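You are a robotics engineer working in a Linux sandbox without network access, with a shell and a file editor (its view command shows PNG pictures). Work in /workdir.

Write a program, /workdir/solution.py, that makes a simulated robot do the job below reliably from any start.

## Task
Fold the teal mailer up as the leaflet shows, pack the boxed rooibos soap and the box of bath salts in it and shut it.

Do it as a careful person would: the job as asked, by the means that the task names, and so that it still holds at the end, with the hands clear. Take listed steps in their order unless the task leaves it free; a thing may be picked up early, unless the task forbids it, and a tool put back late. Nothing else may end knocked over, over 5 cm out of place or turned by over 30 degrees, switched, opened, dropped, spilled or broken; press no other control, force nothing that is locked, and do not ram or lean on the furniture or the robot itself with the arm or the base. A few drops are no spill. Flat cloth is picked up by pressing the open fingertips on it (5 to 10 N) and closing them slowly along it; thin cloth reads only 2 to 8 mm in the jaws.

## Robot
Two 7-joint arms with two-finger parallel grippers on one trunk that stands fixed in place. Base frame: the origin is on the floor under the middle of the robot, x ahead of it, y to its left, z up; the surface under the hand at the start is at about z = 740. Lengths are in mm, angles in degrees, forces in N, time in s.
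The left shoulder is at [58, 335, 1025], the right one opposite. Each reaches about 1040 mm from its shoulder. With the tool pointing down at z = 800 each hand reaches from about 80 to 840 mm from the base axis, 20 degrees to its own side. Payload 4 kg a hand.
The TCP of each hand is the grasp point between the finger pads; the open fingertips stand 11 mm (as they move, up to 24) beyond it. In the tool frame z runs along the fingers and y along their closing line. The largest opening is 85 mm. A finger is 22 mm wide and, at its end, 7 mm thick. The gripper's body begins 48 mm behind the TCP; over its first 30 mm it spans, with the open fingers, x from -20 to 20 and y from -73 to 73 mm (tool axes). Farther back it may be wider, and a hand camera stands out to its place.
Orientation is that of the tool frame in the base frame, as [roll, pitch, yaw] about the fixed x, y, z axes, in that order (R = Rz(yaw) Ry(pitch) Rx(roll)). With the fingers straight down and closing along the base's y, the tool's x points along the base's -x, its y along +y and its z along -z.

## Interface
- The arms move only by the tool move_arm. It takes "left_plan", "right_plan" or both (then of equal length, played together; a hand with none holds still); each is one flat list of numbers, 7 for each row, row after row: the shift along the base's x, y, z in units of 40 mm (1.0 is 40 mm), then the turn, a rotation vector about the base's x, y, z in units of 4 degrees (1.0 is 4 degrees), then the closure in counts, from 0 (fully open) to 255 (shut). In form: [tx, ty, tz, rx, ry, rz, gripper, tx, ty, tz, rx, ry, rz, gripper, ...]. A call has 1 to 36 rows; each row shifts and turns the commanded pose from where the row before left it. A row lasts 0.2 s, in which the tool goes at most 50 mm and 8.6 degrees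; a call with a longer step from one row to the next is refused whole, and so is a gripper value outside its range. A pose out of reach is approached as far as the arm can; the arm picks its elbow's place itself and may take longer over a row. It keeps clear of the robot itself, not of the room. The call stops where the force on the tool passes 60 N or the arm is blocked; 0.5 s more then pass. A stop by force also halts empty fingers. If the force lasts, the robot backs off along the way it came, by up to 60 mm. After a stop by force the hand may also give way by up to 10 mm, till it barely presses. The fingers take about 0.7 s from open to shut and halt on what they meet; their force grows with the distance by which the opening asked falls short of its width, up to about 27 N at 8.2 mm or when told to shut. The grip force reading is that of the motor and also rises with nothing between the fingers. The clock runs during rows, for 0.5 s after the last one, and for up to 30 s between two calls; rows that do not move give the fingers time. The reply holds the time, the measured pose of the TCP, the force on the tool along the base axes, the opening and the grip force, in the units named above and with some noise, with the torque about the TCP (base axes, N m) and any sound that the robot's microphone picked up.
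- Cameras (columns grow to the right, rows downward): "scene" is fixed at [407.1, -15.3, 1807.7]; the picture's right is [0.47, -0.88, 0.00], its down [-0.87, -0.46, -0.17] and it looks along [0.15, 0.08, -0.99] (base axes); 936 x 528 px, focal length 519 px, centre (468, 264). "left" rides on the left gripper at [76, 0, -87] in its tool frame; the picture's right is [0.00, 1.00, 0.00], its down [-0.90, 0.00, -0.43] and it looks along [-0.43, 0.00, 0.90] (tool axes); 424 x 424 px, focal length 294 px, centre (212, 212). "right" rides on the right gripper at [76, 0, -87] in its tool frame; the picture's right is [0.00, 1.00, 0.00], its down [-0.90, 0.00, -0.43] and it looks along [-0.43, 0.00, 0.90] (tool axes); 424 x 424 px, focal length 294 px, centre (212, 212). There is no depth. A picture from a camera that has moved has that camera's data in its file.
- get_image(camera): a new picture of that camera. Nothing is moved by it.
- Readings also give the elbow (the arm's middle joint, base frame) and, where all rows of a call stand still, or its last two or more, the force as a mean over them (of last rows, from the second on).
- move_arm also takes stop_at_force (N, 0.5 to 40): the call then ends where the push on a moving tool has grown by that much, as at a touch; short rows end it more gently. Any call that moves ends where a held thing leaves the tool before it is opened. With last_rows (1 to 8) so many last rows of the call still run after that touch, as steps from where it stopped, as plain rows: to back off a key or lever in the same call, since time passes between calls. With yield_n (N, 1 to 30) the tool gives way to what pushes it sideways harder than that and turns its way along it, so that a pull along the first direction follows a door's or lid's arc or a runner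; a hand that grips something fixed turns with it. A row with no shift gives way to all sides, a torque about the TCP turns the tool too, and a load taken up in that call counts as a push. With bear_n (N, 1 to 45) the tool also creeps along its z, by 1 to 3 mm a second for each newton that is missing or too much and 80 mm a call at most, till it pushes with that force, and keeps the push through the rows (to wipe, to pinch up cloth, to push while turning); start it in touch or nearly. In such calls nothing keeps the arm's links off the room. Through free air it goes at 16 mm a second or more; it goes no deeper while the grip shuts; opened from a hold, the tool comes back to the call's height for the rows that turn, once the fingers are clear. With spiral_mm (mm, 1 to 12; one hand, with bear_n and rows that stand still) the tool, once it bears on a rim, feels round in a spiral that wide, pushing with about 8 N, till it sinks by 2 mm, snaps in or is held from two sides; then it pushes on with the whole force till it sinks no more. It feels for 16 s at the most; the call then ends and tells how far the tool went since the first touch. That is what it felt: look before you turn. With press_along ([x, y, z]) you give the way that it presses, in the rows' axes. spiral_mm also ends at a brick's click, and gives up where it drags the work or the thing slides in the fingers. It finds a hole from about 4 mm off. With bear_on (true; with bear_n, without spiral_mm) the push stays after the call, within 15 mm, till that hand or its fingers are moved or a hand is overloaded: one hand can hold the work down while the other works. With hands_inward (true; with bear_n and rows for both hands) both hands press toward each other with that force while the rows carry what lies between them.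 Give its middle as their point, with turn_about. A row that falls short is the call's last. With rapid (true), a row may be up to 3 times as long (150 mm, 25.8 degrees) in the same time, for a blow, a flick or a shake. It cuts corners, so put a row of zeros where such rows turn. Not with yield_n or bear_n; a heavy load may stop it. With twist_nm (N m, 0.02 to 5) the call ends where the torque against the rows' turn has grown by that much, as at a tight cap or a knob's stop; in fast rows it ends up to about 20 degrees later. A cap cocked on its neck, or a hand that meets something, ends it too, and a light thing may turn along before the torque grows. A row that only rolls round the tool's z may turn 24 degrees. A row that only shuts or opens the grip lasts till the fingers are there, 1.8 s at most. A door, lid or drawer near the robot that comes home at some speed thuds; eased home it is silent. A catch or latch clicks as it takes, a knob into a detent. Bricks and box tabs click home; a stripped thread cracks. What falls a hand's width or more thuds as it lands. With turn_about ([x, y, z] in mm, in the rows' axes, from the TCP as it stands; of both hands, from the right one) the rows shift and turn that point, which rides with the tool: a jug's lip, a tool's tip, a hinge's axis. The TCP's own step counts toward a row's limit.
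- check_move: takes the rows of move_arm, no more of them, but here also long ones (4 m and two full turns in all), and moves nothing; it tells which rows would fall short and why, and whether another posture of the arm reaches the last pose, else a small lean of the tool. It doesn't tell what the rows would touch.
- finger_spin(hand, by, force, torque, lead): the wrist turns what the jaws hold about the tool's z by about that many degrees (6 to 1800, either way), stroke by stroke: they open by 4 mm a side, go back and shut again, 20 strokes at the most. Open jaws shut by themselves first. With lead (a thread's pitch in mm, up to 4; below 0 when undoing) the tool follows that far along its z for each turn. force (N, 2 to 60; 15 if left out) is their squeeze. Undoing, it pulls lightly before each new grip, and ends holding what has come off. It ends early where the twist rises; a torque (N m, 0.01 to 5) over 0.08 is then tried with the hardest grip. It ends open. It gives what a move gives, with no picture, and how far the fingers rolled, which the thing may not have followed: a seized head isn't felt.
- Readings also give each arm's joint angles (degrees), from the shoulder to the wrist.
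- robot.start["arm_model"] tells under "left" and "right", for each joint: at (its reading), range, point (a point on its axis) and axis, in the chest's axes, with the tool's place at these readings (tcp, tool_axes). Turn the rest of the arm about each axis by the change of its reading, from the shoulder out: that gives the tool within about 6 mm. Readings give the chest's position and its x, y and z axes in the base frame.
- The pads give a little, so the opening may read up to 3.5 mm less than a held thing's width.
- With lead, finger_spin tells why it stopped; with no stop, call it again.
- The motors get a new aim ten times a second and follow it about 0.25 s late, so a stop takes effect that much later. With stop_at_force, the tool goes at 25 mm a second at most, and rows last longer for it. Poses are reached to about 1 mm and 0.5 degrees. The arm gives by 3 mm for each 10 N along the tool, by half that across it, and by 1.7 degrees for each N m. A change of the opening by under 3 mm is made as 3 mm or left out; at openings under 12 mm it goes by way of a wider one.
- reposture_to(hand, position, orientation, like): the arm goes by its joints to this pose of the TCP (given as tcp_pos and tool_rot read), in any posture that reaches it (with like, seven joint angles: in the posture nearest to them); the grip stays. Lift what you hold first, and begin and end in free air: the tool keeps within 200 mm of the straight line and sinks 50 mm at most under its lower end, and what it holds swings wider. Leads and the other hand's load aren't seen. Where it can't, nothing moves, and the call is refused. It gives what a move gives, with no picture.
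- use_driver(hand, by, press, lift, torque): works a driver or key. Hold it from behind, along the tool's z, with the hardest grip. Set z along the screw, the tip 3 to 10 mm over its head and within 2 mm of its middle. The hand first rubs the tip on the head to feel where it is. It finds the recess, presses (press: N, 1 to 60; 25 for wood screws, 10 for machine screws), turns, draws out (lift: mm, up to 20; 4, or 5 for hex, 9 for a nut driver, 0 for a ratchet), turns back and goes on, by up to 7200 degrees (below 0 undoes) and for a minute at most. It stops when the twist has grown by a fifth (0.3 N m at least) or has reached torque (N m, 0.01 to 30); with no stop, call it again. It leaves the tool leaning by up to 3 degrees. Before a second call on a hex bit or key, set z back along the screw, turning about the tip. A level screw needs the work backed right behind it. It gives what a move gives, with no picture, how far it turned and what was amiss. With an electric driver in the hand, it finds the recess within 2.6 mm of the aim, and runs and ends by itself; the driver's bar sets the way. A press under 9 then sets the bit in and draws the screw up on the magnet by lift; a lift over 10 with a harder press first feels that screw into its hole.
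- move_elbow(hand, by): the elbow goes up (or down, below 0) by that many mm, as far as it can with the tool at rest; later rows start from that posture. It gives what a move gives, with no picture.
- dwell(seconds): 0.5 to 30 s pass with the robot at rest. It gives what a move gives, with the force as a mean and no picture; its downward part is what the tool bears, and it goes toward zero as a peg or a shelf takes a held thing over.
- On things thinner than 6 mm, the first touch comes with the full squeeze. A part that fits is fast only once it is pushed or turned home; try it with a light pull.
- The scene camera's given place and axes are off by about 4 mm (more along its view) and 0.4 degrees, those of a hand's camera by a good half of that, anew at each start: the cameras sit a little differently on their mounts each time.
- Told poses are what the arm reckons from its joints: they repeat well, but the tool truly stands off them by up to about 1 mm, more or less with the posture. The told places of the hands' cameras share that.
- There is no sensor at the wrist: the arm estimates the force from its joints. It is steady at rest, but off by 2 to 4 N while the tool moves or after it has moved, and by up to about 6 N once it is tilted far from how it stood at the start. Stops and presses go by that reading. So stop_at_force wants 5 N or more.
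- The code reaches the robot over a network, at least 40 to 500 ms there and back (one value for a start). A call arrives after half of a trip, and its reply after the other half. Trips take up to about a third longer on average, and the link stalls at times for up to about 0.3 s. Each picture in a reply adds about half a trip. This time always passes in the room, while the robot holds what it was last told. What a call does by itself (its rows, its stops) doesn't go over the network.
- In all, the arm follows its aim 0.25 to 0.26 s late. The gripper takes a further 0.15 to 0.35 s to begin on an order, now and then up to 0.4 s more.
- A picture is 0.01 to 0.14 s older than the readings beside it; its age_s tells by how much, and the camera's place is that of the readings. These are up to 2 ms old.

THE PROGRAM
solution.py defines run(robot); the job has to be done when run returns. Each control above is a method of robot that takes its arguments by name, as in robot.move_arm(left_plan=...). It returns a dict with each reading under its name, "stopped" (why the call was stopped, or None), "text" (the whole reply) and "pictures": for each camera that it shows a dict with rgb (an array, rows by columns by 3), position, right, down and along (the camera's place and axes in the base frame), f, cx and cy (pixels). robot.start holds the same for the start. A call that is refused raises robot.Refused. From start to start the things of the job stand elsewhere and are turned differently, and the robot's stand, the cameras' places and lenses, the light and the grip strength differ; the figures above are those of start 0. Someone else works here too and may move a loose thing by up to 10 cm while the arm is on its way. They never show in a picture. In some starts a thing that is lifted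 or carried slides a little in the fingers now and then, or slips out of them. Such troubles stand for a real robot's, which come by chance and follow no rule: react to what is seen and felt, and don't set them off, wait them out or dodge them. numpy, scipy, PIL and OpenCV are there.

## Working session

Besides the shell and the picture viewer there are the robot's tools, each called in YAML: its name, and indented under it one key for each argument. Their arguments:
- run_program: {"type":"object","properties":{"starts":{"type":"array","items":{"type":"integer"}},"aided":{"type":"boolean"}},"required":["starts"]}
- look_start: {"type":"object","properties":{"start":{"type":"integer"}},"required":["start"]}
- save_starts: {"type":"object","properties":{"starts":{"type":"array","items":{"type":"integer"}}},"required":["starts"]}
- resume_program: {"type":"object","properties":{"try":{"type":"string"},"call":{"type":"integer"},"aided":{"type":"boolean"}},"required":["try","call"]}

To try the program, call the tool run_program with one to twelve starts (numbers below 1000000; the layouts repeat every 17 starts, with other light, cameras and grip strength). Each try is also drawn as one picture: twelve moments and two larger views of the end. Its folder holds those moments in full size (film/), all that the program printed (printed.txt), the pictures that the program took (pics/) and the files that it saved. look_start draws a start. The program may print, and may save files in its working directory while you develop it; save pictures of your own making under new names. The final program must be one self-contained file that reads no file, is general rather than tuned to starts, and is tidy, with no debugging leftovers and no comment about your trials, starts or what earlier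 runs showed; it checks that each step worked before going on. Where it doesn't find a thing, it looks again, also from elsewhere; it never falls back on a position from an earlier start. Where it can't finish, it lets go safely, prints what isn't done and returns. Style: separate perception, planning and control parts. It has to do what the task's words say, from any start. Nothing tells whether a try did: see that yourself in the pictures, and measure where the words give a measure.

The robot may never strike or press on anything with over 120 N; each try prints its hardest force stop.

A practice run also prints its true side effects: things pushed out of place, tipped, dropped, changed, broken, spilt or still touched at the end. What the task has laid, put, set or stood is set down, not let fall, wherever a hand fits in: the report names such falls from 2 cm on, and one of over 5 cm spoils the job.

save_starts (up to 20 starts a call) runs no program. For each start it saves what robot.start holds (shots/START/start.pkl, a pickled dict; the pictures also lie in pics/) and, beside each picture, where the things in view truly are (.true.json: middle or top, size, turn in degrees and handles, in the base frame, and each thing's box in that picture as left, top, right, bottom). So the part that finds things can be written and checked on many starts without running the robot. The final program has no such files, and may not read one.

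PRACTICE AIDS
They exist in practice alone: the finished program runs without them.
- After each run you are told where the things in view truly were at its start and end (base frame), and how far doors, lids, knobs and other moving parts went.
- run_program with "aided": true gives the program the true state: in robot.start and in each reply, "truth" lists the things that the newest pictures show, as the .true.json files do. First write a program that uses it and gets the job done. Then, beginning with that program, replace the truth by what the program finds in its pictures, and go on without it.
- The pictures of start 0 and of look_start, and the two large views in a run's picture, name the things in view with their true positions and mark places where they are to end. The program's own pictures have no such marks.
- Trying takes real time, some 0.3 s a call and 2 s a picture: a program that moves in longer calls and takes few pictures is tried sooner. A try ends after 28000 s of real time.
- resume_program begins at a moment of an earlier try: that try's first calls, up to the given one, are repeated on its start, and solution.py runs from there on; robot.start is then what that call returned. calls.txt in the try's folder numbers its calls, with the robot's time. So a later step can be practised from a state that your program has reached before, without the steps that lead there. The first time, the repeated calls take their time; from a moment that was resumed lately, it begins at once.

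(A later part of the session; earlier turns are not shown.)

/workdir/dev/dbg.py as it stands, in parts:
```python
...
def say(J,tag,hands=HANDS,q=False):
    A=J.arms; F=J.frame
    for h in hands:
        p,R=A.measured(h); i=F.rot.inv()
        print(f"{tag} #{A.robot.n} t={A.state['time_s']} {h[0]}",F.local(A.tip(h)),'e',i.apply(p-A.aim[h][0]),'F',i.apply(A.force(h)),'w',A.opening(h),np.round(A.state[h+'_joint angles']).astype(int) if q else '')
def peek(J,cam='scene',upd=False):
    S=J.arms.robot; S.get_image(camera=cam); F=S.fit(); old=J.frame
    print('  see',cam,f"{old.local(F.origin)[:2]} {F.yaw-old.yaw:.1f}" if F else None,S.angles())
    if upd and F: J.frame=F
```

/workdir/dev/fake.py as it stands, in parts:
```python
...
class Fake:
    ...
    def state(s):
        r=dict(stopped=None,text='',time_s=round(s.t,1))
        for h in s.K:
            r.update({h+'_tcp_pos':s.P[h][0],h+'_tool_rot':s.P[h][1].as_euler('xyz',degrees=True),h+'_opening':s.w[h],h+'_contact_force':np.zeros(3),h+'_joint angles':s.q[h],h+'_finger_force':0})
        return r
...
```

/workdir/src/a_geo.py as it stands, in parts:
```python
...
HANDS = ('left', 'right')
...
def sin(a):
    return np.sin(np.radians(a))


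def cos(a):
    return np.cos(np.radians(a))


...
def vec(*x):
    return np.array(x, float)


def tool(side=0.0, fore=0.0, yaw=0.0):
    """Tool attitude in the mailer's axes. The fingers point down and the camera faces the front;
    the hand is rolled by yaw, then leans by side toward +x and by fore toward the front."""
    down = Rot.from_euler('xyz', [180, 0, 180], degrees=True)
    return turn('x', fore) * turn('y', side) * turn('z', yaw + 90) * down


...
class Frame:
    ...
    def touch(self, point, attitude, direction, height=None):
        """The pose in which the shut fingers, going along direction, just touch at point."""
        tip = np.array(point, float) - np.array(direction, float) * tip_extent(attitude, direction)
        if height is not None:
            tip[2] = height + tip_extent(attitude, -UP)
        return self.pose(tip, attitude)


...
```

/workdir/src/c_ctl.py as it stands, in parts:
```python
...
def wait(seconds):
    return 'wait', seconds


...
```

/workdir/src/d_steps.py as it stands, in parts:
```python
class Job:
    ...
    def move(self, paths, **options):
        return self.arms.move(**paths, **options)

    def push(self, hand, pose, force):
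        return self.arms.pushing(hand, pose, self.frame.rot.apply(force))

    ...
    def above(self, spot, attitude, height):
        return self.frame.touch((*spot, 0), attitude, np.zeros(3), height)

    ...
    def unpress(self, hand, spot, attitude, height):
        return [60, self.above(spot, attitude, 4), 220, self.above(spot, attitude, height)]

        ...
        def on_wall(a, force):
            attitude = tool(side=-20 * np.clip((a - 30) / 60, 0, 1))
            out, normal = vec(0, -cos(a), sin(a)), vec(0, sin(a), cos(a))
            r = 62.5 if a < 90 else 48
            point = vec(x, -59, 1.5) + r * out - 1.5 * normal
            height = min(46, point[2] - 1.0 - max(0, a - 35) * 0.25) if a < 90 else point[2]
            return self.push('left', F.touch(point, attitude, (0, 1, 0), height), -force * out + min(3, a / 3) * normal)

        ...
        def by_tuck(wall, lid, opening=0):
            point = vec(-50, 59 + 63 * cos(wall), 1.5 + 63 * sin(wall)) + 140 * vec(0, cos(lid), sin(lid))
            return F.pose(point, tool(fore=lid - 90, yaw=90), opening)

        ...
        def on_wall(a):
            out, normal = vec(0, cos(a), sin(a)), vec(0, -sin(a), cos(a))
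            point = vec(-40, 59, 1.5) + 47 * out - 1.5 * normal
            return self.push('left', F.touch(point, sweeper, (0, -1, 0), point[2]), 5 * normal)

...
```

```bash
cd /workdir && ls -la . src dev runs && cat mk.sh && cat src/a_geo.py src/c_ctl.py
```

```text
.:
total 60
drwxr-xr-x  9 agent agent  4096 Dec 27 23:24 .
drwxr-xr-x 22 root  root   4096 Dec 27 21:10 ..
drwxr-xr-x  2 agent agent  4096 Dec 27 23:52 dev
-rwxr-xr-x  1 agent agent   119 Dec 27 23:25 mk.sh
drwxr-xr-x  2 agent agent  4096 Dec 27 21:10 pics
drwxr-xr-x 20 agent agent  4096 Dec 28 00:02 runs
drwxr-xr-x 19 agent agent  4096 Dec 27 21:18 shots
-rw-r--r--  1 agent agent 18514 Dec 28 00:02 solution.py
drwxr-xr-x  2 agent agent  4096 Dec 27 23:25 src
drwxr-xr-x  3 agent agent  4096 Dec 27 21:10 start0
drwxr-xr-x  2 agent agent  4096 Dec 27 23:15 tmp

dev:
total 84
drwxr-xr-x 2 agent agent 4096 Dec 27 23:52 .
drwxr-xr-x 9 agent agent 4096 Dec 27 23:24 ..
-rw-r--r-- 1 agent agent 5915 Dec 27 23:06 ctl.py
-rw-r--r-- 1 agent agent 3053 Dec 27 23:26 dbg.py
-rw-r--r-- 1 agent agent  727 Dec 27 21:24 e1.py
-rw-r--r-- 1 agent agent  685 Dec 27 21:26 e2.py
-rw-r--r-- 1 agent agent 1191 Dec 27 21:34 e3.py
-rw-r--r-- 1 agent agent 1256 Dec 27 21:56 e4.py
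-rw-r--r-- 1 agent agent  227 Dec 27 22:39 e5.py
-rw-r--r-- 1 agent agent  670 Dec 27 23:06 e6.py
-rw-r--r-- 1 agent agent  300 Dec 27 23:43 e7.py
-rw-r--r-- 1 agent agent  122 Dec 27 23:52 e8.py
-rw-r--r-- 1 agent agent 2355 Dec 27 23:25 fake.py
-rw-r--r-- 1 agent agent 1591 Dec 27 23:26 kin.py
-rw-r--r-- 1 agent agent 4823 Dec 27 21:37 lib.py
-rw-r--r-- 1 agent agent 1471 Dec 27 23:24 model.py
-rw-r--r-- 1 agent agent  552 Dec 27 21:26 mont.py
-rw-r--r-- 1 agent agent 1102 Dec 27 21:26 rect.py
-rw-r--r-- 1 agent agent 2743 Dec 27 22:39 steps.py

runs:
total 80
drwxr-xr-x 20 agent agent 4096 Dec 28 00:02 .
drwxr-xr-x  9 agent agent 4096 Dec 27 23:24 ..
drwxr-xr-x  4 agent agent 4096 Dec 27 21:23 002_start0
drwxr-xr-x  4 agent agent 4096 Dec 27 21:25 003_start0
drwxr-xr-x  4 agent agent 4096 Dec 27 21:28 004_start0
drwxr-xr-x  4 agent agent 4096 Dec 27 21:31 005_start0
drwxr-xr-x  4 agent agent 4096 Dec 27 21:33 006_start0
drwxr-xr-x  4 agent agent 4096 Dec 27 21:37 007_start0
drwxr-xr-x  4 agent agent 4096 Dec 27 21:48 008_start0
drwxr-xr-x  4 agent agent 4096 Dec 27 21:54 009_start0
drwxr-xr-x  4 agent agent 4096 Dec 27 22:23 010_start0
drwxr-xr-x  4 agent agent 4096 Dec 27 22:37 011_start0
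drwxr-xr-x  4 agent agent 4096 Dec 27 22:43 012_start0
drwxr-xr-x  4 agent agent 4096 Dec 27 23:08 013_start0
drwxr-xr-x  4 agent agent 4096 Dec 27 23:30 014_start0
drwxr-xr-x  4 agent agent 4096 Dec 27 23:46 015_start0
drwxr-xr-x  4 agent agent 4096 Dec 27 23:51 016_start0
drwxr-xr-x  4 agent agent 4096 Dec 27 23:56 017_start0
drwxr-xr-x  4 agent agent 4096 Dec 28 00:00 018_start0
drwxr-xr-x  4 agent agent 4096 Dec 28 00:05 019_start0

src:
total 28
drwxr-xr-x 2 agent agent 4096 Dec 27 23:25 .
drwxr-xr-x 9 agent agent 4096 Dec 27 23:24 ..
-rw-r--r-- 1 agent agent 2223 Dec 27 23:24 a_geo.py
-rw-r--r-- 1 agent agent 4283 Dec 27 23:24 c_ctl.py
-rw-r--r-- 1 agent agent 7362 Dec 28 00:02 d_steps.py
#!/bin/bash
cd /workdir; cat src/a_geo.py src/c_ctl.py src/d_steps.py dev/model.py dev/dbg.py "$@" > solution.py; date
import numpy as np
from scipy.spatial.transform import Rotation as Rot

HANDS = ('left', 'right')
SIDE = {'left': -1, 'right': 1}
OTHER = {'left': 'right', 'right': 'left'}
TABLE = 740.0
UP = np.array([0.0, 0.0, 1.0])


def sin(a):
    return np.sin(np.radians(a))


def cos(a):
    return np.cos(np.radians(a))


def turn(axis, a):
    return Rot.from_euler(axis, a, degrees=True)


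def vec(*x):
    return np.array(x, float)


def tool(side=0.0, fore=0.0, yaw=0.0):
    """Tool attitude in the mailer's axes. The fingers point down and the camera faces the front;
    the hand is rolled by yaw, then leans by side toward +x and by fore toward the front."""
    down = Rot.from_euler('xyz', [180, 0, 180], degrees=True)
    return turn('x', fore) * turn('y', side) * turn('z', yaw + 90) * down


def tip_reach(opening):
    """How far the fingertips stand beyond the TCP."""
    return np.sqrt(57.5 ** 2 - (opening / 2 - 5.7) ** 2) - 33.0


def tip_extent(attitude, direction):
    """How far the end of the shut fingers reaches from its middle along a direction."""
    d = attitude.inv().apply(direction)
    return 11 * abs(d[0]) + 7 * abs(d[1])


class Frame:
    """Axes on the table top; the mailer's have x to its right and y toward its lid."""

    def __init__(self, x, y, yaw):
        self.origin = vec(x, y, TABLE)
        self.yaw = yaw
        self.rot = turn('z', yaw)

    def world(self, p):
        return self.origin + self.rot.apply(np.array(p, float))

    def local(self, p):
        return self.rot.inv().apply(np.array(p, float) - self.origin)

    def pose(self, tip, attitude, opening=0.0):
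        """The TCP pose that puts the middle of the fingertips at tip."""
        rot = self.rot * attitude
        return self.world(tip) - rot.apply([0, 0, tip_reach(opening)]), rot, opening

    def touch(self, point, attitude, direction, height=None):
        """The pose in which the shut fingers, going along direction, just touch at point."""
        tip = np.array(point, float) - np.array(direction, float) * tip_extent(attitude, direction)
        if height is not None:
            tip[2] = height + tip_extent(attitude, -UP)
        return self.pose(tip, attitude)


SQUARE = Frame(0, 0, -90)


class Trouble(Exception):
    """A step did not work."""


def wait(seconds):
    return 'wait', seconds


class Arms:
    """Plays paths of TCP poses on both arms and keeps track of what they were told."""

    JOINT_GIVE = np.array([0.72, 0.72, 1.0, 1.0, 2.7, 2.7, 2.7]) * 1e-6

    def __init__(self, robot):
        self.robot = robot
        self.state = robot.start
        self.model = robot.start['arm_model']
        self.aim = {h: (*self.measured(h), min(self.state[h + '_opening'], 85.0)) for h in HANDS}

    def measured(self, hand):
        rot = Rot.from_euler('xyz', self.state[hand + '_tool_rot'], degrees=True)
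        return np.array(self.state[hand + '_tcp_pos']), rot

    def opening(self, hand):
        return self.state[hand + '_opening']

    def tip(self, hand):
        p, rot = self.measured(hand)
        return p + rot.apply([0, 0, tip_reach(self.opening(hand))])

    def force(self, hand):
        return np.array(self.state[hand + '_contact_force'])

    def give(self, hand):
        """The fingertip's compliance (mm/N, base axes) in the present posture."""
        m = self.model[hand]
        rot, shift, points, axes = Rot.identity(), np.zeros(3), [], []
        for q, at, point, axis in zip(self.state[hand + '_joint angles'], m['at'], m['point'], m['axis']):
            point, axis = np.array(point), np.array(axis) / np.linalg.norm(axis)
            points.append(rot.apply(point) + shift)
            axes.append(rot.apply(axis))
            step = Rot.from_rotvec(axis * np.radians(q - at))
            shift, rot = shift + rot.apply(point - step.apply(point)), rot * step
        along = self.measured(hand)[1].apply(UP)
        lever = np.cross(axes, rot.apply(m['tcp']) + shift + 24 * along - np.array(points))
        return (lever.T * self.JOINT_GIVE) @ lever + 0.12 * np.eye(3) + 0.24 * np.outer(along, along)

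    def pushing(self, hand, pose, push):
        """The aim that makes the fingertip stand at pose while it pushes with a force (base axes)."""
        return (pose[0] + self.give(hand) @ push, *pose[1:])

    def shifted(self, hand, by, opening=None):
        p, rot, now = self.aim[hand]
        return p + by, rot, now if opening is None else opening

    def _rows(self, hand, path):
        last, speed, rows = self.aim[hand], 220.0, []
        for item in path:
            if np.isscalar(item):
                speed = item
            elif isinstance(item[0], str):
                rows += [last] * int(round(item[1] / 0.2))
            else:
                step, spin = item[0] - last[0], (item[1] * last[1].inv()).as_rotvec()
                angle = np.degrees(np.linalg.norm(spin))
                roll = np.linalg.norm(step) < 1e-6 and np.linalg.norm(np.cross(spin, last[1].apply(UP))) < 1e-6
                n = max(1, int(np.ceil(max(np.linalg.norm(step) / (speed * 0.2), angle / (23 if roll else 8.4)) - 1e-3)))
                rows += [(last[0] + step * k / n, Rot.from_rotvec(spin * k / n) * last[1], item[2]) for k in range(1, n + 1)]
                last = item
        return rows

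    def move(self, left=None, right=None, **options):
        """Play a path on either hand or both. A path lists poses, waits and speeds (mm/s).
        Returns False where the move was cut short."""
        rows = {h: self._rows(h, path) for h, path in zip(HANDS, (left, right)) if path}
        count = max(map(len, rows.values()))
        for first in range(0, count, 36):
            plans = {}
            for hand, poses in rows.items():
                flat = []
                for k in range(first, min(first + 36, count)):
                    p, rot, opening = pose = poses[min(k, len(poses) - 1)]
                    flat += [*(p - self.aim[hand][0]) / 40, *np.degrees((rot * self.aim[hand][1].inv()).as_rotvec()) / 4,
                             round(np.clip(255 - 3 * opening, 0, 255))]
                    self.aim[hand] = pose
                plans[hand + '_plan'] = [float(x) for x in flat]
            self.state = self.robot.move_arm(**plans, **options)
            if self.state['stopped'] or 'out of reach' in self.state['text']:
                for hand in rows:
                    self.aim[hand] = (*self.measured(hand), self.aim[hand][2])
                return False
        return True
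```

```bash
cd /workdir && cat src/d_steps.py dev/dbg.py dev/e7.py dev/e8.py dev/fake.py
```

```text
class Job:
    def __init__(self, robot):
        self.arms = Arms(robot)
        self.frame = SQUARE

    def move(self, paths, **options):
        return self.arms.move(**paths, **options)

    def push(self, hand, pose, force):
        return self.arms.pushing(hand, pose, self.frame.rot.apply(force))

    def rise(self, hand, by, opening=None):
        return self.arms.shifted(hand, by * UP, opening)

    def square(self, goal):
        """Slide the flat blank to goal, caged by a fingertip in each of two opposite inside corners."""
        start = self.frame
        slant = -1 if start.yaw > -90 else 1

        def corner(frame, hand, gap, height, force=0):
            s = SIDE[hand]
            attitude = tool(yaw=-90 * s)
            x = s * (149.5 + gap + tip_extent(attitude, vec(1, 0, 0)))
            y = s * slant * (60 + gap + tip_extent(attitude, vec(0, 1, 0)))
            pose = frame.touch((x, y, 0), attitude, np.zeros(3), height)
            return self.arms.pushing(hand, pose, frame.rot.apply(force * vec(-s, -s * slant * 0.7, -0.7)))

        self.move({h: [corner(start, h, 8, 130), corner(start, h, 8, 15), 40, corner(start, h, 8, -1.5)] for h in HANDS})
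        say(self, 'down', q=True)
        way = [Frame(*(start.origin + (goal.origin - start.origin) * k)[:2], start.yaw + (goal.yaw - start.yaw) * k)
               for k in np.linspace(0, 1, 7)]
        self.move({h: [25, corner(start, h, 0, 0, 3.5), 60] + [corner(f, h, 0, 0, 3.5) for f in way[1:]] for h in HANDS})
        self.frame = goal
        say(self, 'dragged', q=True)
        self.move({h: [corner(goal, h, 6, 0), corner(goal, h, 8, 70)] for h in HANDS})

    def above(self, spot, attitude, height):
        return self.frame.touch((*spot, 0), attitude, np.zeros(3), height)

    def press(self, hand, spot, attitude, force=32):
        """The path that goes down on the floor of the mailer and holds it to the table."""
        pose = self.above(spot, attitude, 3)
        return [40, pose, 60, self.push(hand, pose, -force * UP)]

    def unpress(self, hand, spot, attitude, height):
        return [60, self.above(spot, attitude, 4), 220, self.above(spot, attitude, height)]

    def front_wall(self, over=142):
        F, x, spot, holder = self.frame, -30, (-6, 14), tool(side=30)

        def on_wall(a, force):
            attitude = tool(side=-20 * np.clip((a - 30) / 60, 0, 1))
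            out, normal = vec(0, -cos(a), sin(a)), vec(0, sin(a), cos(a))
            r = 62.5 if a < 90 else 48
            point = vec(x, -59, 1.5) + r * out - 1.5 * normal
            height = min(46, point[2] - 1.0 - max(0, a - 35) * 0.25) if a < 90 else point[2]
            return self.push('left', F.touch(point, attitude, (0, 1, 0), height), -force * out + min(3, a / 3) * normal)

        self.move(dict(right=[self.above((spot[0] + 50, spot[1]), holder, 90), self.above(spot, holder, 8)],
                       left=[self.above((x - 30, -145), tool(), 70), self.above((x, -140), tool(), 15), 60, self.above((x, -140), tool(), -1.5)]))
        say(self, 'pre', q=True)
        self.move(dict(right=self.press('right', spot, holder), left=[wait(0.8), 30, on_wall(0, 13)]))
        say(self, 'push')
        self.move(dict(left=[12, on_wall(3, 13), 30] + [on_wall(a, 12) for a in range(6, 31, 6)] + [70]
                       + [on_wall(a, max(0, (60 - a) / 3)) for a in range(40, 131, 10)] + [30, on_wall(over, 0)]))
        say(self, 'over', q=True); peek(self)
        self.move(dict(left=[wait(3.4), 100, on_wall(125, 0), self.above((x, -75), tool(side=-20), 80)],
                       right=[wait(4.2)] + self.unpress('right', spot, holder, 20)))
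        say(self, 'off'); peek(self, upd=True)

    def back_wall(self, over=141):
        F, x, spot, holder = self.frame, -30, (-5, -18), tool(side=24, fore=16)
        worker = tool(fore=9, yaw=25)

        def on_tuck(lid, force, lap):
            bend = lid + min(9, lid * 0.4)
            out = vec(0, cos(bend), sin(bend))
            point = vec(x, 122 + 114.6 * cos(lid), 1.5 + 114.6 * sin(lid)) + 56.4 * out
            point -= lap * (out if bend > 99 else vec(0, -sin(9), 1))
            pose = F.touch(point, worker, (0, -1, 0), max(0, point[2]))
            return self.push('left', pose, (0, -force, min(1, lid / 5) - 1))

        behind = (x, 313)
        self.move(dict(right=[self.above(spot, holder, 8)],
                       left=[self.above((-120, -40), tool(side=-10), 110), self.above((-110, 200), worker, 60), self.above(behind, worker, 15),
                             50, self.above(behind, worker, -2)]))
        self.move(dict(right=self.press('right', spot, holder), left=[wait(0.8), 25, on_tuck(0, 10, 2.5)]))
        say(self, 'push')
        self.move(dict(left=[12, on_tuck(1, 10, 2.5), 30, on_tuck(3, 9, 2.5), 70] + [on_tuck(a, 9 - a / 7, 2.5) for a in range(9, 40, 6)]
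                       + [150, on_tuck(20, -8, 2.5), self.above(behind, worker, 35), self.above(behind, worker, 3)]))
        say(self, 'set'); peek(self)
        self.move(dict(left=[70] + [on_tuck(a, 6 - a / 10, 18) for a in range(8, 49, 8)] + [130]
                       + [on_tuck(a, 0, min(32, a - 38)) for a in range(58, 100, 10)] + [wait(0.6)]))
        say(self, 'lid up'); peek(self)

        def by_tuck(wall, lid, opening=0):
            point = vec(-50, 59 + 63 * cos(wall), 1.5 + 63 * sin(wall)) + 140 * vec(0, cos(lid), sin(lid))
            return F.pose(point, tool(fore=lid - 90, yaw=90), opening)

        self.move(dict(left=[self.above((x, 170), worker, 205), F.pose((-50, 232, 200), tool(fore=5, yaw=90), 85)]))
        say(self, 'open'); peek(self)
        self.move(dict(left=[F.pose((-50, 232, 105), tool(fore=5, yaw=90), 85), 150, F.pose((-50, 170, 130), tool(yaw=90), 85),
                             by_tuck(0, 90, 60), by_tuck(0, 90), wait(1)]))
        say(self, 'pinch', q=True); peek(self)
        self.move(dict(left=[60] + [by_tuck(a, max(90, a + 35)) for a in range(15, 76, 15)] + [wait(1)]))
        say(self, 'pulled', q=True); peek(self)
        sweeper = tool(side=-15, yaw=180)
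        self.move(dict(left=[100, by_tuck(55, 90), by_tuck(55, 90, 50), wait(0.6), 220, F.pose((-50, 105, 265), tool(yaw=90), 50),
                             F.pose((-50, 225, 255), tool(side=-10, fore=5, yaw=180))]))
        say(self, 'free', q=True); peek(self)

        def on_wall(a):
            out, normal = vec(0, cos(a), sin(a)), vec(0, -sin(a), cos(a))
            point = vec(-40, 59, 1.5) + 47 * out - 1.5 * normal
            return self.push('left', F.touch(point, sweeper, (0, -1, 0), point[2]), 5 * normal)

        self.move(dict(left=[self.above((-40, 225), tool(side=-15, fore=3, yaw=180), 25), 120, self.above((-40, 125), sweeper, 25)]))
        say(self, 'mid', q=True); peek(self)
        self.move(dict(left=[80, on_wall(70), on_wall(90)]))
        say(self, '90', q=True); peek(self)
        self.move(dict(left=[60] + [on_wall(a) for a in range(100, 131, 10)] + [30, on_wall(over)]))
        say(self, 'over', q=True); peek(self)
        self.move(dict(left=[wait(3.4), 100, on_wall(120), on_wall(95), self.above((-40, 170), sweeper, 50), 220, self.above((-210, 190), sweeper, 80)],
                       right=[wait(5.2)] + self.unpress('right', spot, holder, 20)))
        say(self, 'off'); peek(self, upd=True); peek(self, 'right'); peek(self, 'left')

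# ---- development aids
import json,sys
np.set_printoptions(precision=1,suppress=True,linewidth=200)
class Spy:
    def __init__(s,robot):
        s.robot=robot; s.Refused=robot.Refused; s.start=dict(robot.start); s.n=0; s.fresh={}; s.truth={}; s.note(robot.start); s.pics=[]
        if 'left_tcp_pos' not in s.start: s.start.update(robot.dwell(seconds=0.5)); s.n+=1
        if 'arm_model' not in s.start: s.start['arm_model']=ARM_MODEL
    def note(s,r):
        if r.get('truth'): s.fresh={x['name']:x for x in r['truth']}; s.truth.update(s.fresh)
    def move_arm(s,**k):
        s.n+=1; r=s.robot.move_arm(**k)
        extra=[l[:200] for l in r['text'].split('\n') if l and not l.startswith(('left_','right_','chest','time_s','left joints','right joints'))]
        if extra: print('  TXT',extra)
        return r
    def dwell(s,**k): s.n+=1; return s.robot.dwell(**k)
    def get_image(s,camera):
        s.n+=1; r=s.robot.get_image(camera=camera); s.note(r)
        if r.get('truth'):
            with open('truth.jsonl','a') as f: f.write(json.dumps(dict(n=s.n,cam=camera,truth=r['truth']))+'\n')
        return r
    def __getattr__(s,k): return getattr(s.robot,k)
    def fit(s):
        M={'front wall':(0,-59),'back wall':(0,59),'left outer wall':(-98.2,0),'right outer wall':(98.2,0)}
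        a=[];b=[];T=s.fresh
        for n,p in M.items():
            if 'teal mailer '+n in T: a.append(p); b.append(T['teal mailer '+n]['pivot'][:2])
        if 'teal mailer' in T: a.append((0,0)); b.append(T['teal mailer']['centre'][:2])
        for n,t in T.items():
            if 'now' in t and t['centre'][2]<742.5:
                k=n[12:]; sg=-1 if 'left' in k else 1; k=k.replace('left ','').replace('right ','')
                c={'front ear':(121.2,-89.2),'back ear':(121.2,89.2),'outer wall':(130,0),'wall top':(164.8,0),'inner wall':(199.1,0),'lid wing':(110.3,180.1),'lid':(0,179.5),'tuck flap':(0,264.9),'front wall':(0,-90.4),'back wall':(0,90.6)}[k]
                a.append((sg*c[0],c[1])); b.append(t['centre'][:2])
        if len(a)<2: return None
        a=np.array(a)@[1,1j]; b=np.array(b)@[1,1j]; r=np.sum((b-b.mean())*np.conj(a-a.mean())); r/=abs(r); o=b.mean()-r*a.mean()
        return Frame(o.real,o.imag,np.degrees(np.angle(r)))
    def angles(s):
        sh=lambda n:''.join(w[0] for w in n.split()[2:]) if n.split()[2]!='lid' else 'lid'
        return ' '.join(f"{sh(n)}={t['now']:.0f}" for n,t in sorted(s.fresh.items()) if 'now' in t and abs(t['now'])>1.5)
def say(J,tag,hands=HANDS,q=False):
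    A=J.arms; F=J.frame
    for h in hands:
        p,R=A.measured(h); i=F.rot.inv()
        print(f"{tag} #{A.robot.n} t={A.state['time_s']} {h[0]}",F.local(A.tip(h)),'e',i.apply(p-A.aim[h][0]),'F',i.apply(A.force(h)),'w',A.opening(h),np.round(A.state[h+'_joint angles']).astype(int) if q else '')
def peek(J,cam='scene',upd=False):
    S=J.arms.robot; S.get_image(camera=cam); F=S.fit(); old=J.frame
    print('  see',cam,f"{old.local(F.origin)[:2]} {F.yaw-old.yaw:.1f}" if F else None,S.angles())
    if upd and F: J.frame=F
FAKE=None
def run(robot):
    S=Spy(robot); J=Job(S); J.frame=Frame(*FAKE[2:5]) if FAKE else S.fit()
    J.move({h:[J.rise(h,0,0)] for h in HANDS})
    J.square(Frame(*(FAKE[:2] if FAKE else (505,230)),-90)); peek(J,upd=True)
    if J.frame.origin[0]>520: return
    J.front_wall()
    J.back_wall()
FAKE=None
def run(robot):
    S=Spy(robot); J=Job(S); J.frame=Frame(*FAKE[:2],-90) if FAKE else S.fit()
    J.back_wall()
"""usage: fake.py start cx cy [yaw] : runs solution.py on a kinematic stand-in and reports reach and joint margins"""
import sys,pickle,json,numpy as np
from scipy.spatial.transform import Rotation as Rot
exec(open('/workdir/dev/kin.py').read())
class Fake:
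    class Refused(Exception): pass
    def __init__(s,k):
        s.start=pickle.load(open(f'/workdir/shots/{k}/start.pkl','rb')); s.K={h:Kin(s.start,h) for h in('left','right')}
        s.q={h:np.array(s.start[h+'_joint angles']) for h in s.K}; s.t=0; s.w={h:85 for h in s.K}
        s.P={h:(np.array(s.start[h+'_tcp_pos']),Rot.from_euler('xyz',s.start[h+'_tool_rot'],degrees=True)) for h in s.K}
    def state(s):
        r=dict(stopped=None,text='',time_s=round(s.t,1))
        for h in s.K:
            r.update({h+'_tcp_pos':s.P[h][0],h+'_tool_rot':s.P[h][1].as_euler('xyz',degrees=True),h+'_opening':s.w[h],h+'_contact_force':np.zeros(3),h+'_joint angles':s.q[h],h+'_finger_force':0})
        return r
    def move_arm(s,**k):
        import traceback
        n=0
        for h in s.K:
            if h+'_plan' not in k: continue
            rows=np.array(k[h+'_plan']).reshape(-1,7); n=len(rows); worst=0; marg=np.full(7,999.)
            for r in rows:
                assert np.linalg.norm(r[:3])*40<=50.01 and np.linalg.norm(r[3:6])*4<=24
                s.P[h]=(s.P[h][0]+r[:3]*40,Rot.from_rotvec(np.radians(r[3:6]*4))*s.P[h][1]); s.w[h]=(255-r[6])/3
                if np.abs(r[:6]).max()>0:
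                    s.q[h],e,_=s.K[h].ik(*s.P[h],s.q[h],it=20,null=0.05); worst=max(worst,e)
                marg=np.minimum(marg,np.minimum(s.q[h]-s.K[h].lim[:,0],s.K[h].lim[:,1]-s.q[h]))
            if worst>1 or marg.min()<12:
                fr=[f for f in traceback.extract_stack() if f.name not in('move','move_arm')][-1]
                print(f'  !! {fr.name}:{fr.lineno} {h} short {worst:.0f} margin J{marg.argmin()+1}={marg.min():.0f}',np.round(s.q[h]).astype(int))
        s.t+=n*0.2+0.8
        return s.state()
    def dwell(s,seconds): s.t+=seconds; return s.state()
    def get_image(s,camera): return dict(pictures={camera:None})
if __name__=='__main__':
    g={}; exec(open('/workdir/solution.py').read(),g); R=Fake(int(sys.argv[1])); a=list(map(float,sys.argv[2:]))
    g['say']=lambda *a,**k:None; g['peek']=lambda *a,**k:None; g['FAKE']=a
    g['run'](R); print('time',R.t)
```

```bash
cd /workdir && cat runs/019_start0/printed.txt; ls runs/019_start0 runs/019_start0/film runs/019_start0/pics; ls start0 start0/pics pics
```

```text
push #2 t=35.4 l [-30.4 305.1   1.5] e [-1.1  4.7  2.9] F [1.3 9.1 2.1] w 0.0 
push #2 t=35.4 r [ -4.3 -18.5   5.8] e [-8.3  2.6 24.5] F [-2.2 -2.3 26.7] w 0.0 
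set #3 t=40.6 l [-29.3 313.2   5.7] e [0.6 0.3 0.7] F [ 0.1  0.9 -0.6] w 0.0 
set #3 t=40.6 r [ -4.  -19.4   5.7] e [-8.   1.7 24.4] F [-2.2 -2.5 25.5] w 0.0 
  see scene [ 0.1 -0.9] 0.1 fw=78 lid=8
lid up #5 t=45.9 l [-30.4 111.2 141. ] e [-0.5 -0.5  0.6] F [-1.2  1.2  1.5] w 0.0 
lid up #5 t=45.9 r [ -4.  -19.4   5.8] e [-8.   1.7 24.5] F [-1.5 -2.9 26.6] w 0.0 
  see scene [ 0.2 -0.8] 0.2 bw=6 fw=78 lid=94
open #7 t=48.9 l [-50.2 231.4 199.6] e [-0.2 -0.6 -0.4] F [ 0.5 -2.2  1.1] w 85.1 
open #7 t=48.9 r [ -4.  -19.4   5.8] e [-8.   1.7 24.5] F [-1.5 -3.  26.6] w 0.0 
  see scene [ 0.1 -0.9] 0.1 fw=78 lid=44
pinch #9 t=52.6 l [-50.4 123.7 145.5] e [-0.5  1.4  4.2] F [0.4 0.7 5.6] w 5.9 [-12  47 -34  67  25  72  74]
pinch #9 t=52.6 r [ -4.  -19.4   5.8] e [-8.   1.7 24.5] F [-1.7 -2.9 26.4] w 0.0 [ 44  56 -16  82  46  15  87]
  see scene [ 0.1 -0.9] 0.1 fw=78 lid=70 tf=63
pulled #11 t=57.3 l [-50.1  27.2 194.3] e [-0.2 -0.4  0.5] F [-0.8  1.5 -2. ] w 3.5 [-26  20 -39 108  23  37  70]
pulled #11 t=57.3 r [ -4.  -19.4   5.8] e [-8.   1.7 24.5] F [-1.6 -3.  26.6] w 0.0 [ 44  56 -16  82  46  15  87]
  see scene [ 0.1 -0.7] 0.2 bw=46 fw=78 lid=65 tf=16
free #13 t=62.5 l [-50.4 224.4 254.2] e [-0.4 -0.7 -0.8] F [ 0.  -1.1  1.4] w 0.0 [ -4  57 -19  21   6  97   1]
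free #13 t=62.5 r [ -4.  -19.3   5.8] e [-8.   1.8 24.5] F [-1.8 -2.8 26.4] w 0.0 [ 44  56 -16  82  46  15  87]
  see scene [ 0.2 -0.7] 0.2 bw=18 fw=78 lid=46 tf=28
mid #15 t=65.5 l [-41.5 126.9  28.6] e [-1.4  1.8  1.8] F [-1.4  2.3  3.3] w 0.0 [-14  56 -23  72   5  55   3]
mid #15 t=65.5 r [ -4.  -19.4   5.8] e [-8.   1.7 24.5] F [-1.7 -2.7 26.2] w 0.0 [ 44  56 -16  82  46  15  87]
  see scene [ 0.1 -0.7] 0.2 bw=7 fw=78 lid=100 tf=43
  TXT ['stops so far: 1, the hardest at 60 N', 'stopped in row 4 (right hand): the force on the tool passed its limit at 60 N (the readings are from after the stop); the commanded pose is now the measured one']
90 #17 t=67.0 l [-43.2 110.4  45.1] e [0. 0. 0.] F [-0.8 -0.8  1.9] w 0.0 [-16  52 -25  78   6  53   2]
90 #17 t=67.0 r [ -4.2 -20.4   7.2] e [-8.2  0.7 25.9] F [ 1.4 -1.1  1.9] w 0.0 [ 44  56 -16  83  46  15  87]
  see scene [  0.2 -11.8] 4.2 bw=16 fw=77 lid=90 tf=33
  TXT ['stops so far: 1, the hardest at 60 N']
over #19 t=69.9 l [-40.9  33.1  32.1] e [-1.1  1.8  1.3] F [-0.2  2.2  5.2] w 0.0 [-20  47 -26  94   5  44   3]
over #19 t=69.9 r [ -4.4 -21.4   6.8] e [-8.5 -0.2 25.5] F [-0.9 -2.8  4.8] w 0.0 [ 44  56 -16  83  46  15  87]
  see scene [ 24.9 -80.3] 18.9 bw=8 fw=76 lid=95 tf=29
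  TXT ['stops so far: 1, the hardest at 60 N']
off #21 t=76.8 l [-210.3  190.3   80.7] e [-0.5  0.4 -1.2] F [-0.1  0.1  1.9] w 0.0 
off #21 t=76.8 r [-13.  -16.7  50.3] e [-7.3  1.  24.2] F [-1.5 -0.9  0.2] w 0.0 
  see scene [ 24.9 -80.4] 19.0 bw=13 fw=76 lid=51 tf=32
  see right [0. 0.] 0.0 bw=13 fw=76 lid=51 tf=32
  see left [0. 0.] 0.0 bw=13 fw=76 lid=51 tf=32
runs/019_start0:
calls.txt
film
film.png
pics
printed.txt
solution.py
truth.jsonl

runs/019_start0/film:
00_29s.png
01_35s.png
02_41s.png
03_46s.png
04_46s.png
05_53s.png
06_57s.png
07_63s.png
08_66s.png
09_70s.png
10_77s.png
11_77s.png

runs/019_start0/pics:
017_scene.json
017_scene.png
023_scene.json
023_scene.png
026_scene.json
026_scene.png
028_scene.json
028_scene.png
030_scene.json
030_scene.png
032_scene.json
032_scene.png
035_scene.json
035_scene.png
037_scene.json
037_scene.png
039_scene.json
039_scene.png
041_scene.json
041_scene.png
044_scene.json
044_scene.png
045_right.json
045_right.png
046_left.json
046_left.png
pics:

start0:
pics

start0/pics:
000_left.json
000_left.png
000_right.json
000_right.png
000_scene.json
000_scene.png
```

View /workdir/start0/pics/000_scene.png

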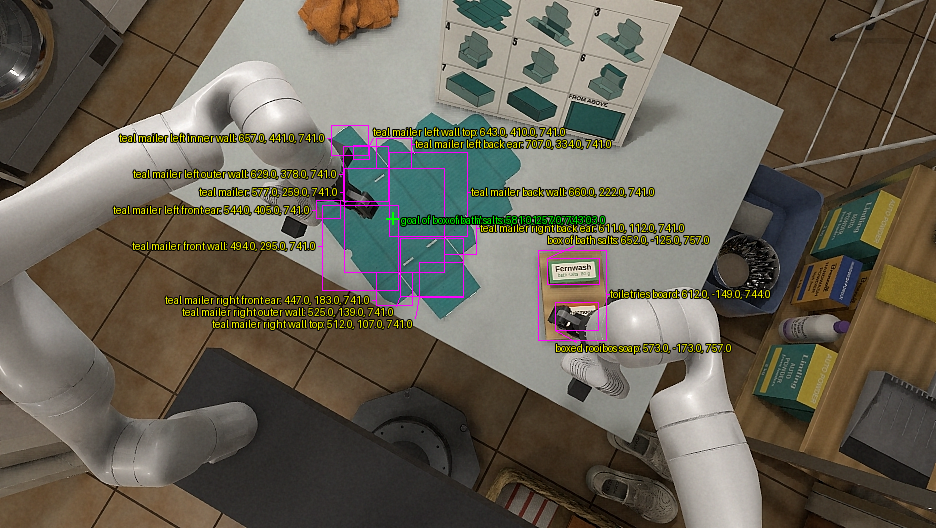

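```bash
cd /workdir && cat dev/mont.py dev/rect.py && python3 -c "
from PIL import Image
print(Image.open('runs/019_start0/film/05_53s.png').size)"
```

```text
import sys,glob
from PIL import Image,ImageDraw
# usage: mont.py out cols scale files...
out,cols,sc=sys.argv[1],int(sys.argv[2]),float(sys.argv[3]); fs=sys.argv[4:]
ims=[Image.open(f).convert('RGB') for f in fs]
ims=[i.resize((int(i.width*sc),int(i.height*sc)),Image.LANCZOS) for i in ims]
w=max(i.width for i in ims);h=max(i.height for i in ims)
W=Image.new('RGB',(w*cols,h*((len(ims)+cols-1)//cols)))
for k,i in enumerate(ims):
    ImageDraw.Draw(i).text((3,3),fs[k].split('/')[-1],fill=(255,255,0)); W.paste(i,((k%cols)*w,(k//cols)*h))
W.save(out)
import sys,json,numpy as np,cv2
from PIL import Image,ImageDraw
def load(f):
    c=json.load(open(f[:-4]+'.json')); c['rgb']=np.array(Image.open(f).convert('RGB'))
    for k in('position','right','down','along'): c[k]=np.array(c[k])
    return c
def proj(c,P):
    d=P-c['position']; z=d@c['along']
    return np.stack([c['cx']+c['f']*(d@c['right'])/z,c['cy']+c['f']*(d@c['down'])/z],-1)
def rect(c,O,yaw,x0,x1,y0,y1,s,z=743):
    X,Y=np.meshgrid(np.arange(x0,x1,1/s),np.arange(y1,y0,-1/s)); a=np.radians(yaw)
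    P=np.stack([O[0]+X*np.cos(a)-Y*np.sin(a),O[1]+X*np.sin(a)+Y*np.cos(a),X*0+z],-1)
    uv=proj(c,P).astype(np.float32)-0.5
    return cv2.remap(c['rgb'],uv[...,0],uv[...,1],cv2.INTER_CUBIC)
def grid(im,x0,x1,y0,y1,s,step=20):
    I=Image.fromarray(im);D=ImageDraw.Draw(I,'RGBA')
    for x in range(x0,x1,step):
        D.line([((x-x0)*s,0),((x-x0)*s,I.height)],fill=(255,0,0,70)); D.text(((x-x0)*s+2,2),str(x),fill=(255,255,0))
    for y in range(y1,y0,-step):
        D.line([(0,(y1-y)*s),(I.width,(y1-y)*s)],fill=(255,0,0,70)); D.text((2,(y1-y)*s+2),str(y),fill=(255,255,0))
    return I
(640, 400)
```

View /workdir/runs/019_start0/film.png

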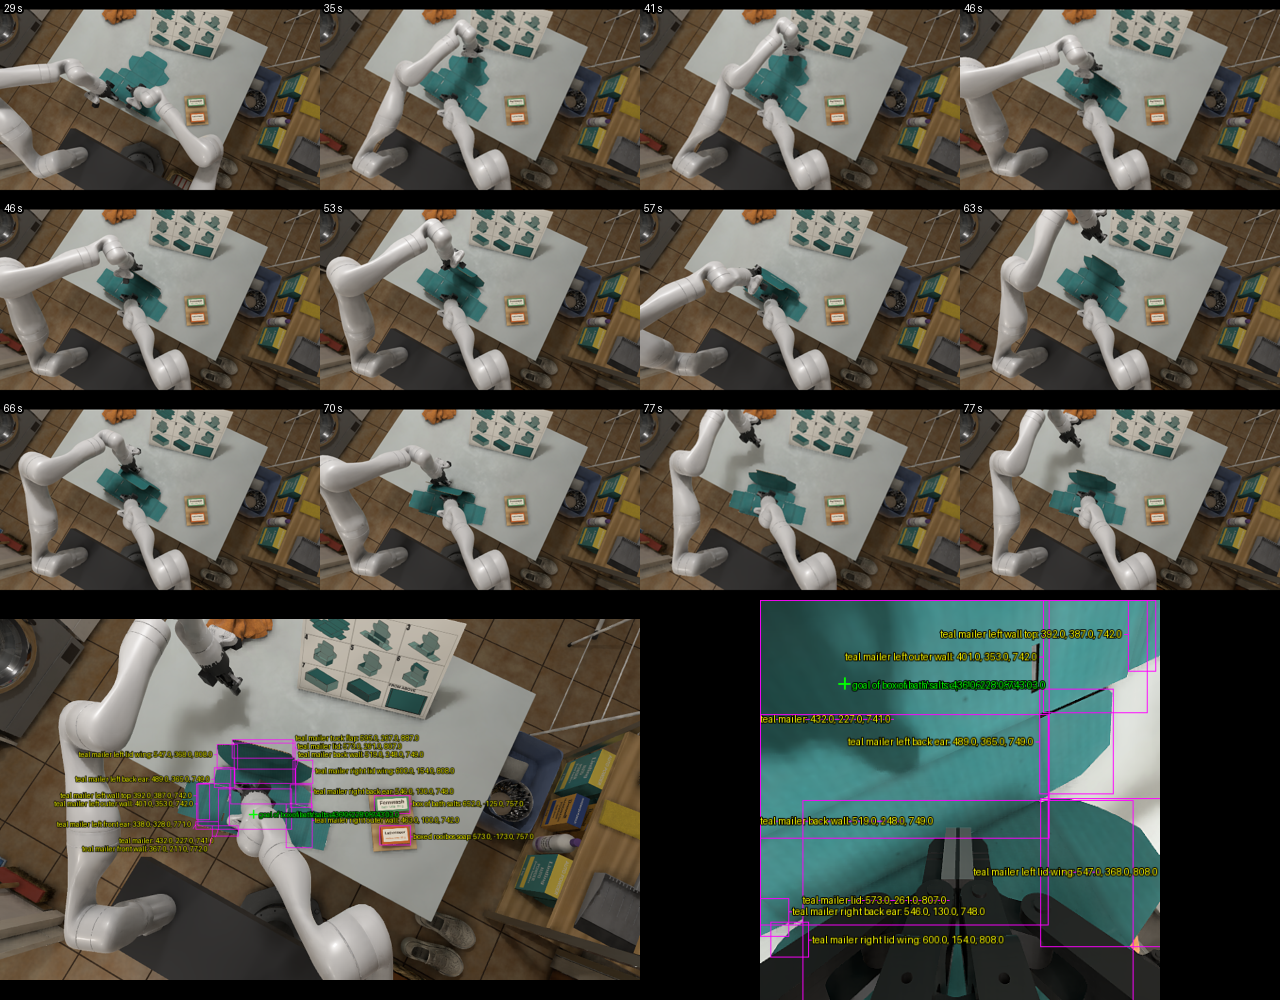

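```bash
cd /workdir && python3 - <<'E'
s=open('src/d_steps.py').read()
i=s.index("        def by_tuck(wall, lid")
s=s[:i]+'''        def on_wall(a, force, up=0):
            attitude = tool(side=-12, fore=-15 - 10 * np.clip((a - 60) / 60, 0, 1), yaw=180)
            out, normal = vec(0, cos(a), sin(a)), vec(0, -sin(a), cos(a))
            r = 64.5 if a < 90 else 48
            point = vec(x, 59, 1.5) + r * out - 1.5 * normal
            height = min(40, point[2] - 1.0 - max(0, a - 30) * 0.5) if a < 90 else point[2] - 7
            return self.push('left', F.touch(point, attitude, (0, -1, 0), height + up), -force * out + min(3, a / 3) * normal)

        rolled = self.arms.aim['left'][0], F.rot * tool(fore=9, yaw=180), 0
        self.move(dict(left=[rolled, 120, on_wall(0, 0, 100), on_wall(0, 0, 30), 60, on_wall(0, -3, 8), on_wall(0, -3)]))
        say(self, 'down', q=True); peek(self)
        self.move(dict(left=[30, on_wall(0, 10), 12, on_wall(3, 10), 30] + [on_wall(a, 9) for a in range(6, 31, 6)]))
        say(self, '30', q=True); peek(self)
        self.move(dict(left=[70] + [on_wall(a, max(0, (55 - a) / 3)) for a in range(40, 91, 10)]))
        say(self, '90', q=True); peek(self)
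        self.move(dict(left=[70] + [on_wall(a, 0) for a in range(100, 131, 10)] + [30, on_wall(over, 0)]))
        say(self, 'over', q=True); peek(self)
        away = tool(side=-25, fore=-25, yaw=180)
        self.move(dict(left=[wait(3.4), 100, on_wall(120, 0), on_wall(95, 0), self.above((x - 10, 125), away, 30), 220,
                             self.above((-210, 150), tool(side=-25, fore=-15, yaw=180), 40)],
                       right=[wait(5.2)] + self.unpress('right', spot, holder, 20)))
        say(self, 'off', q=True); peek(self, upd=True); peek(self, 'right'); peek(self, 'left')
'''
open('src/d_steps.py','w').write(s)
s=open('src/c_ctl.py').read()
s=s.replace("                for hand in rows:\n                    self.aim","                for hand in HANDS if self.state['stopped'] else rows:\n                    self.aim")
open('src/c_ctl.py','w').write(s)
E
./mk.sh dev/e8.py; python3 dev/fake.py 0 514 244; cat runs/019_start0/calls.txt | head -30
```

```text
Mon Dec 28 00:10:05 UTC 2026
  !! back_wall:282 left short 0 margin J4=4 [-23  85 -42   6  21 112  11]
time 35.0
1 1.6 s move_arm
2 6.3 s move_arm
3 11.2 s move_arm
4 12.4 s move_arm
5 12.6 s get_image
6 16.5 s move_arm
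7 18.6 s move_arm
8 23.3 s move_arm
9 23.4 s get_image
10 29.3 s move_arm
11 29.5 s get_image
12 33.3 s move_arm
13 35.4 s move_arm
14 40.6 s move_arm
15 40.8 s get_image
16 45.9 s move_arm
17 46.0 s get_image
18 48.9 s move_arm
19 49.1 s get_image
20 52.6 s move_arm
21 52.8 s get_image
22 57.3 s move_arm
23 57.5 s get_image
24 62.5 s move_arm
25 62.6 s get_image
26 65.5 s move_arm
27 65.7 s get_image
28 67.0 s move_arm
29 67.2 s get_image
30 69.9 s move_arm
```

```bash
cd /workdir && python3 - <<'E'
s=open('src/d_steps.py').read()
s=s.replace('''        self.move(dict(left=[rolled, 120, on_wall(0, 0, 100), on_wall(0, 0, 30), 60, on_wall(0, -3, 8), on_wall(0, -3)]))''',
'''        down = [F.touch((x, y, 0), tool(side=-8, fore=fore, yaw=180), (0, -1, 0), z) for y, z, fore in ((112, 105, -2), (115, 65, -12), (120, 35, -15))]
        self.move(dict(left=[rolled, 120, *down, 60, on_wall(0, -3, 8), on_wall(0, -3)]))''')
open('src/d_steps.py','w').write(s)
E
./mk.sh dev/e8.py; python3 dev/fake.py 0 514 244
```

```text
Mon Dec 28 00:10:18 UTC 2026
  !! back_wall:283 left short 0 margin J4=4 [-23  85 -42   6  21 112  11]
time 35.0
```

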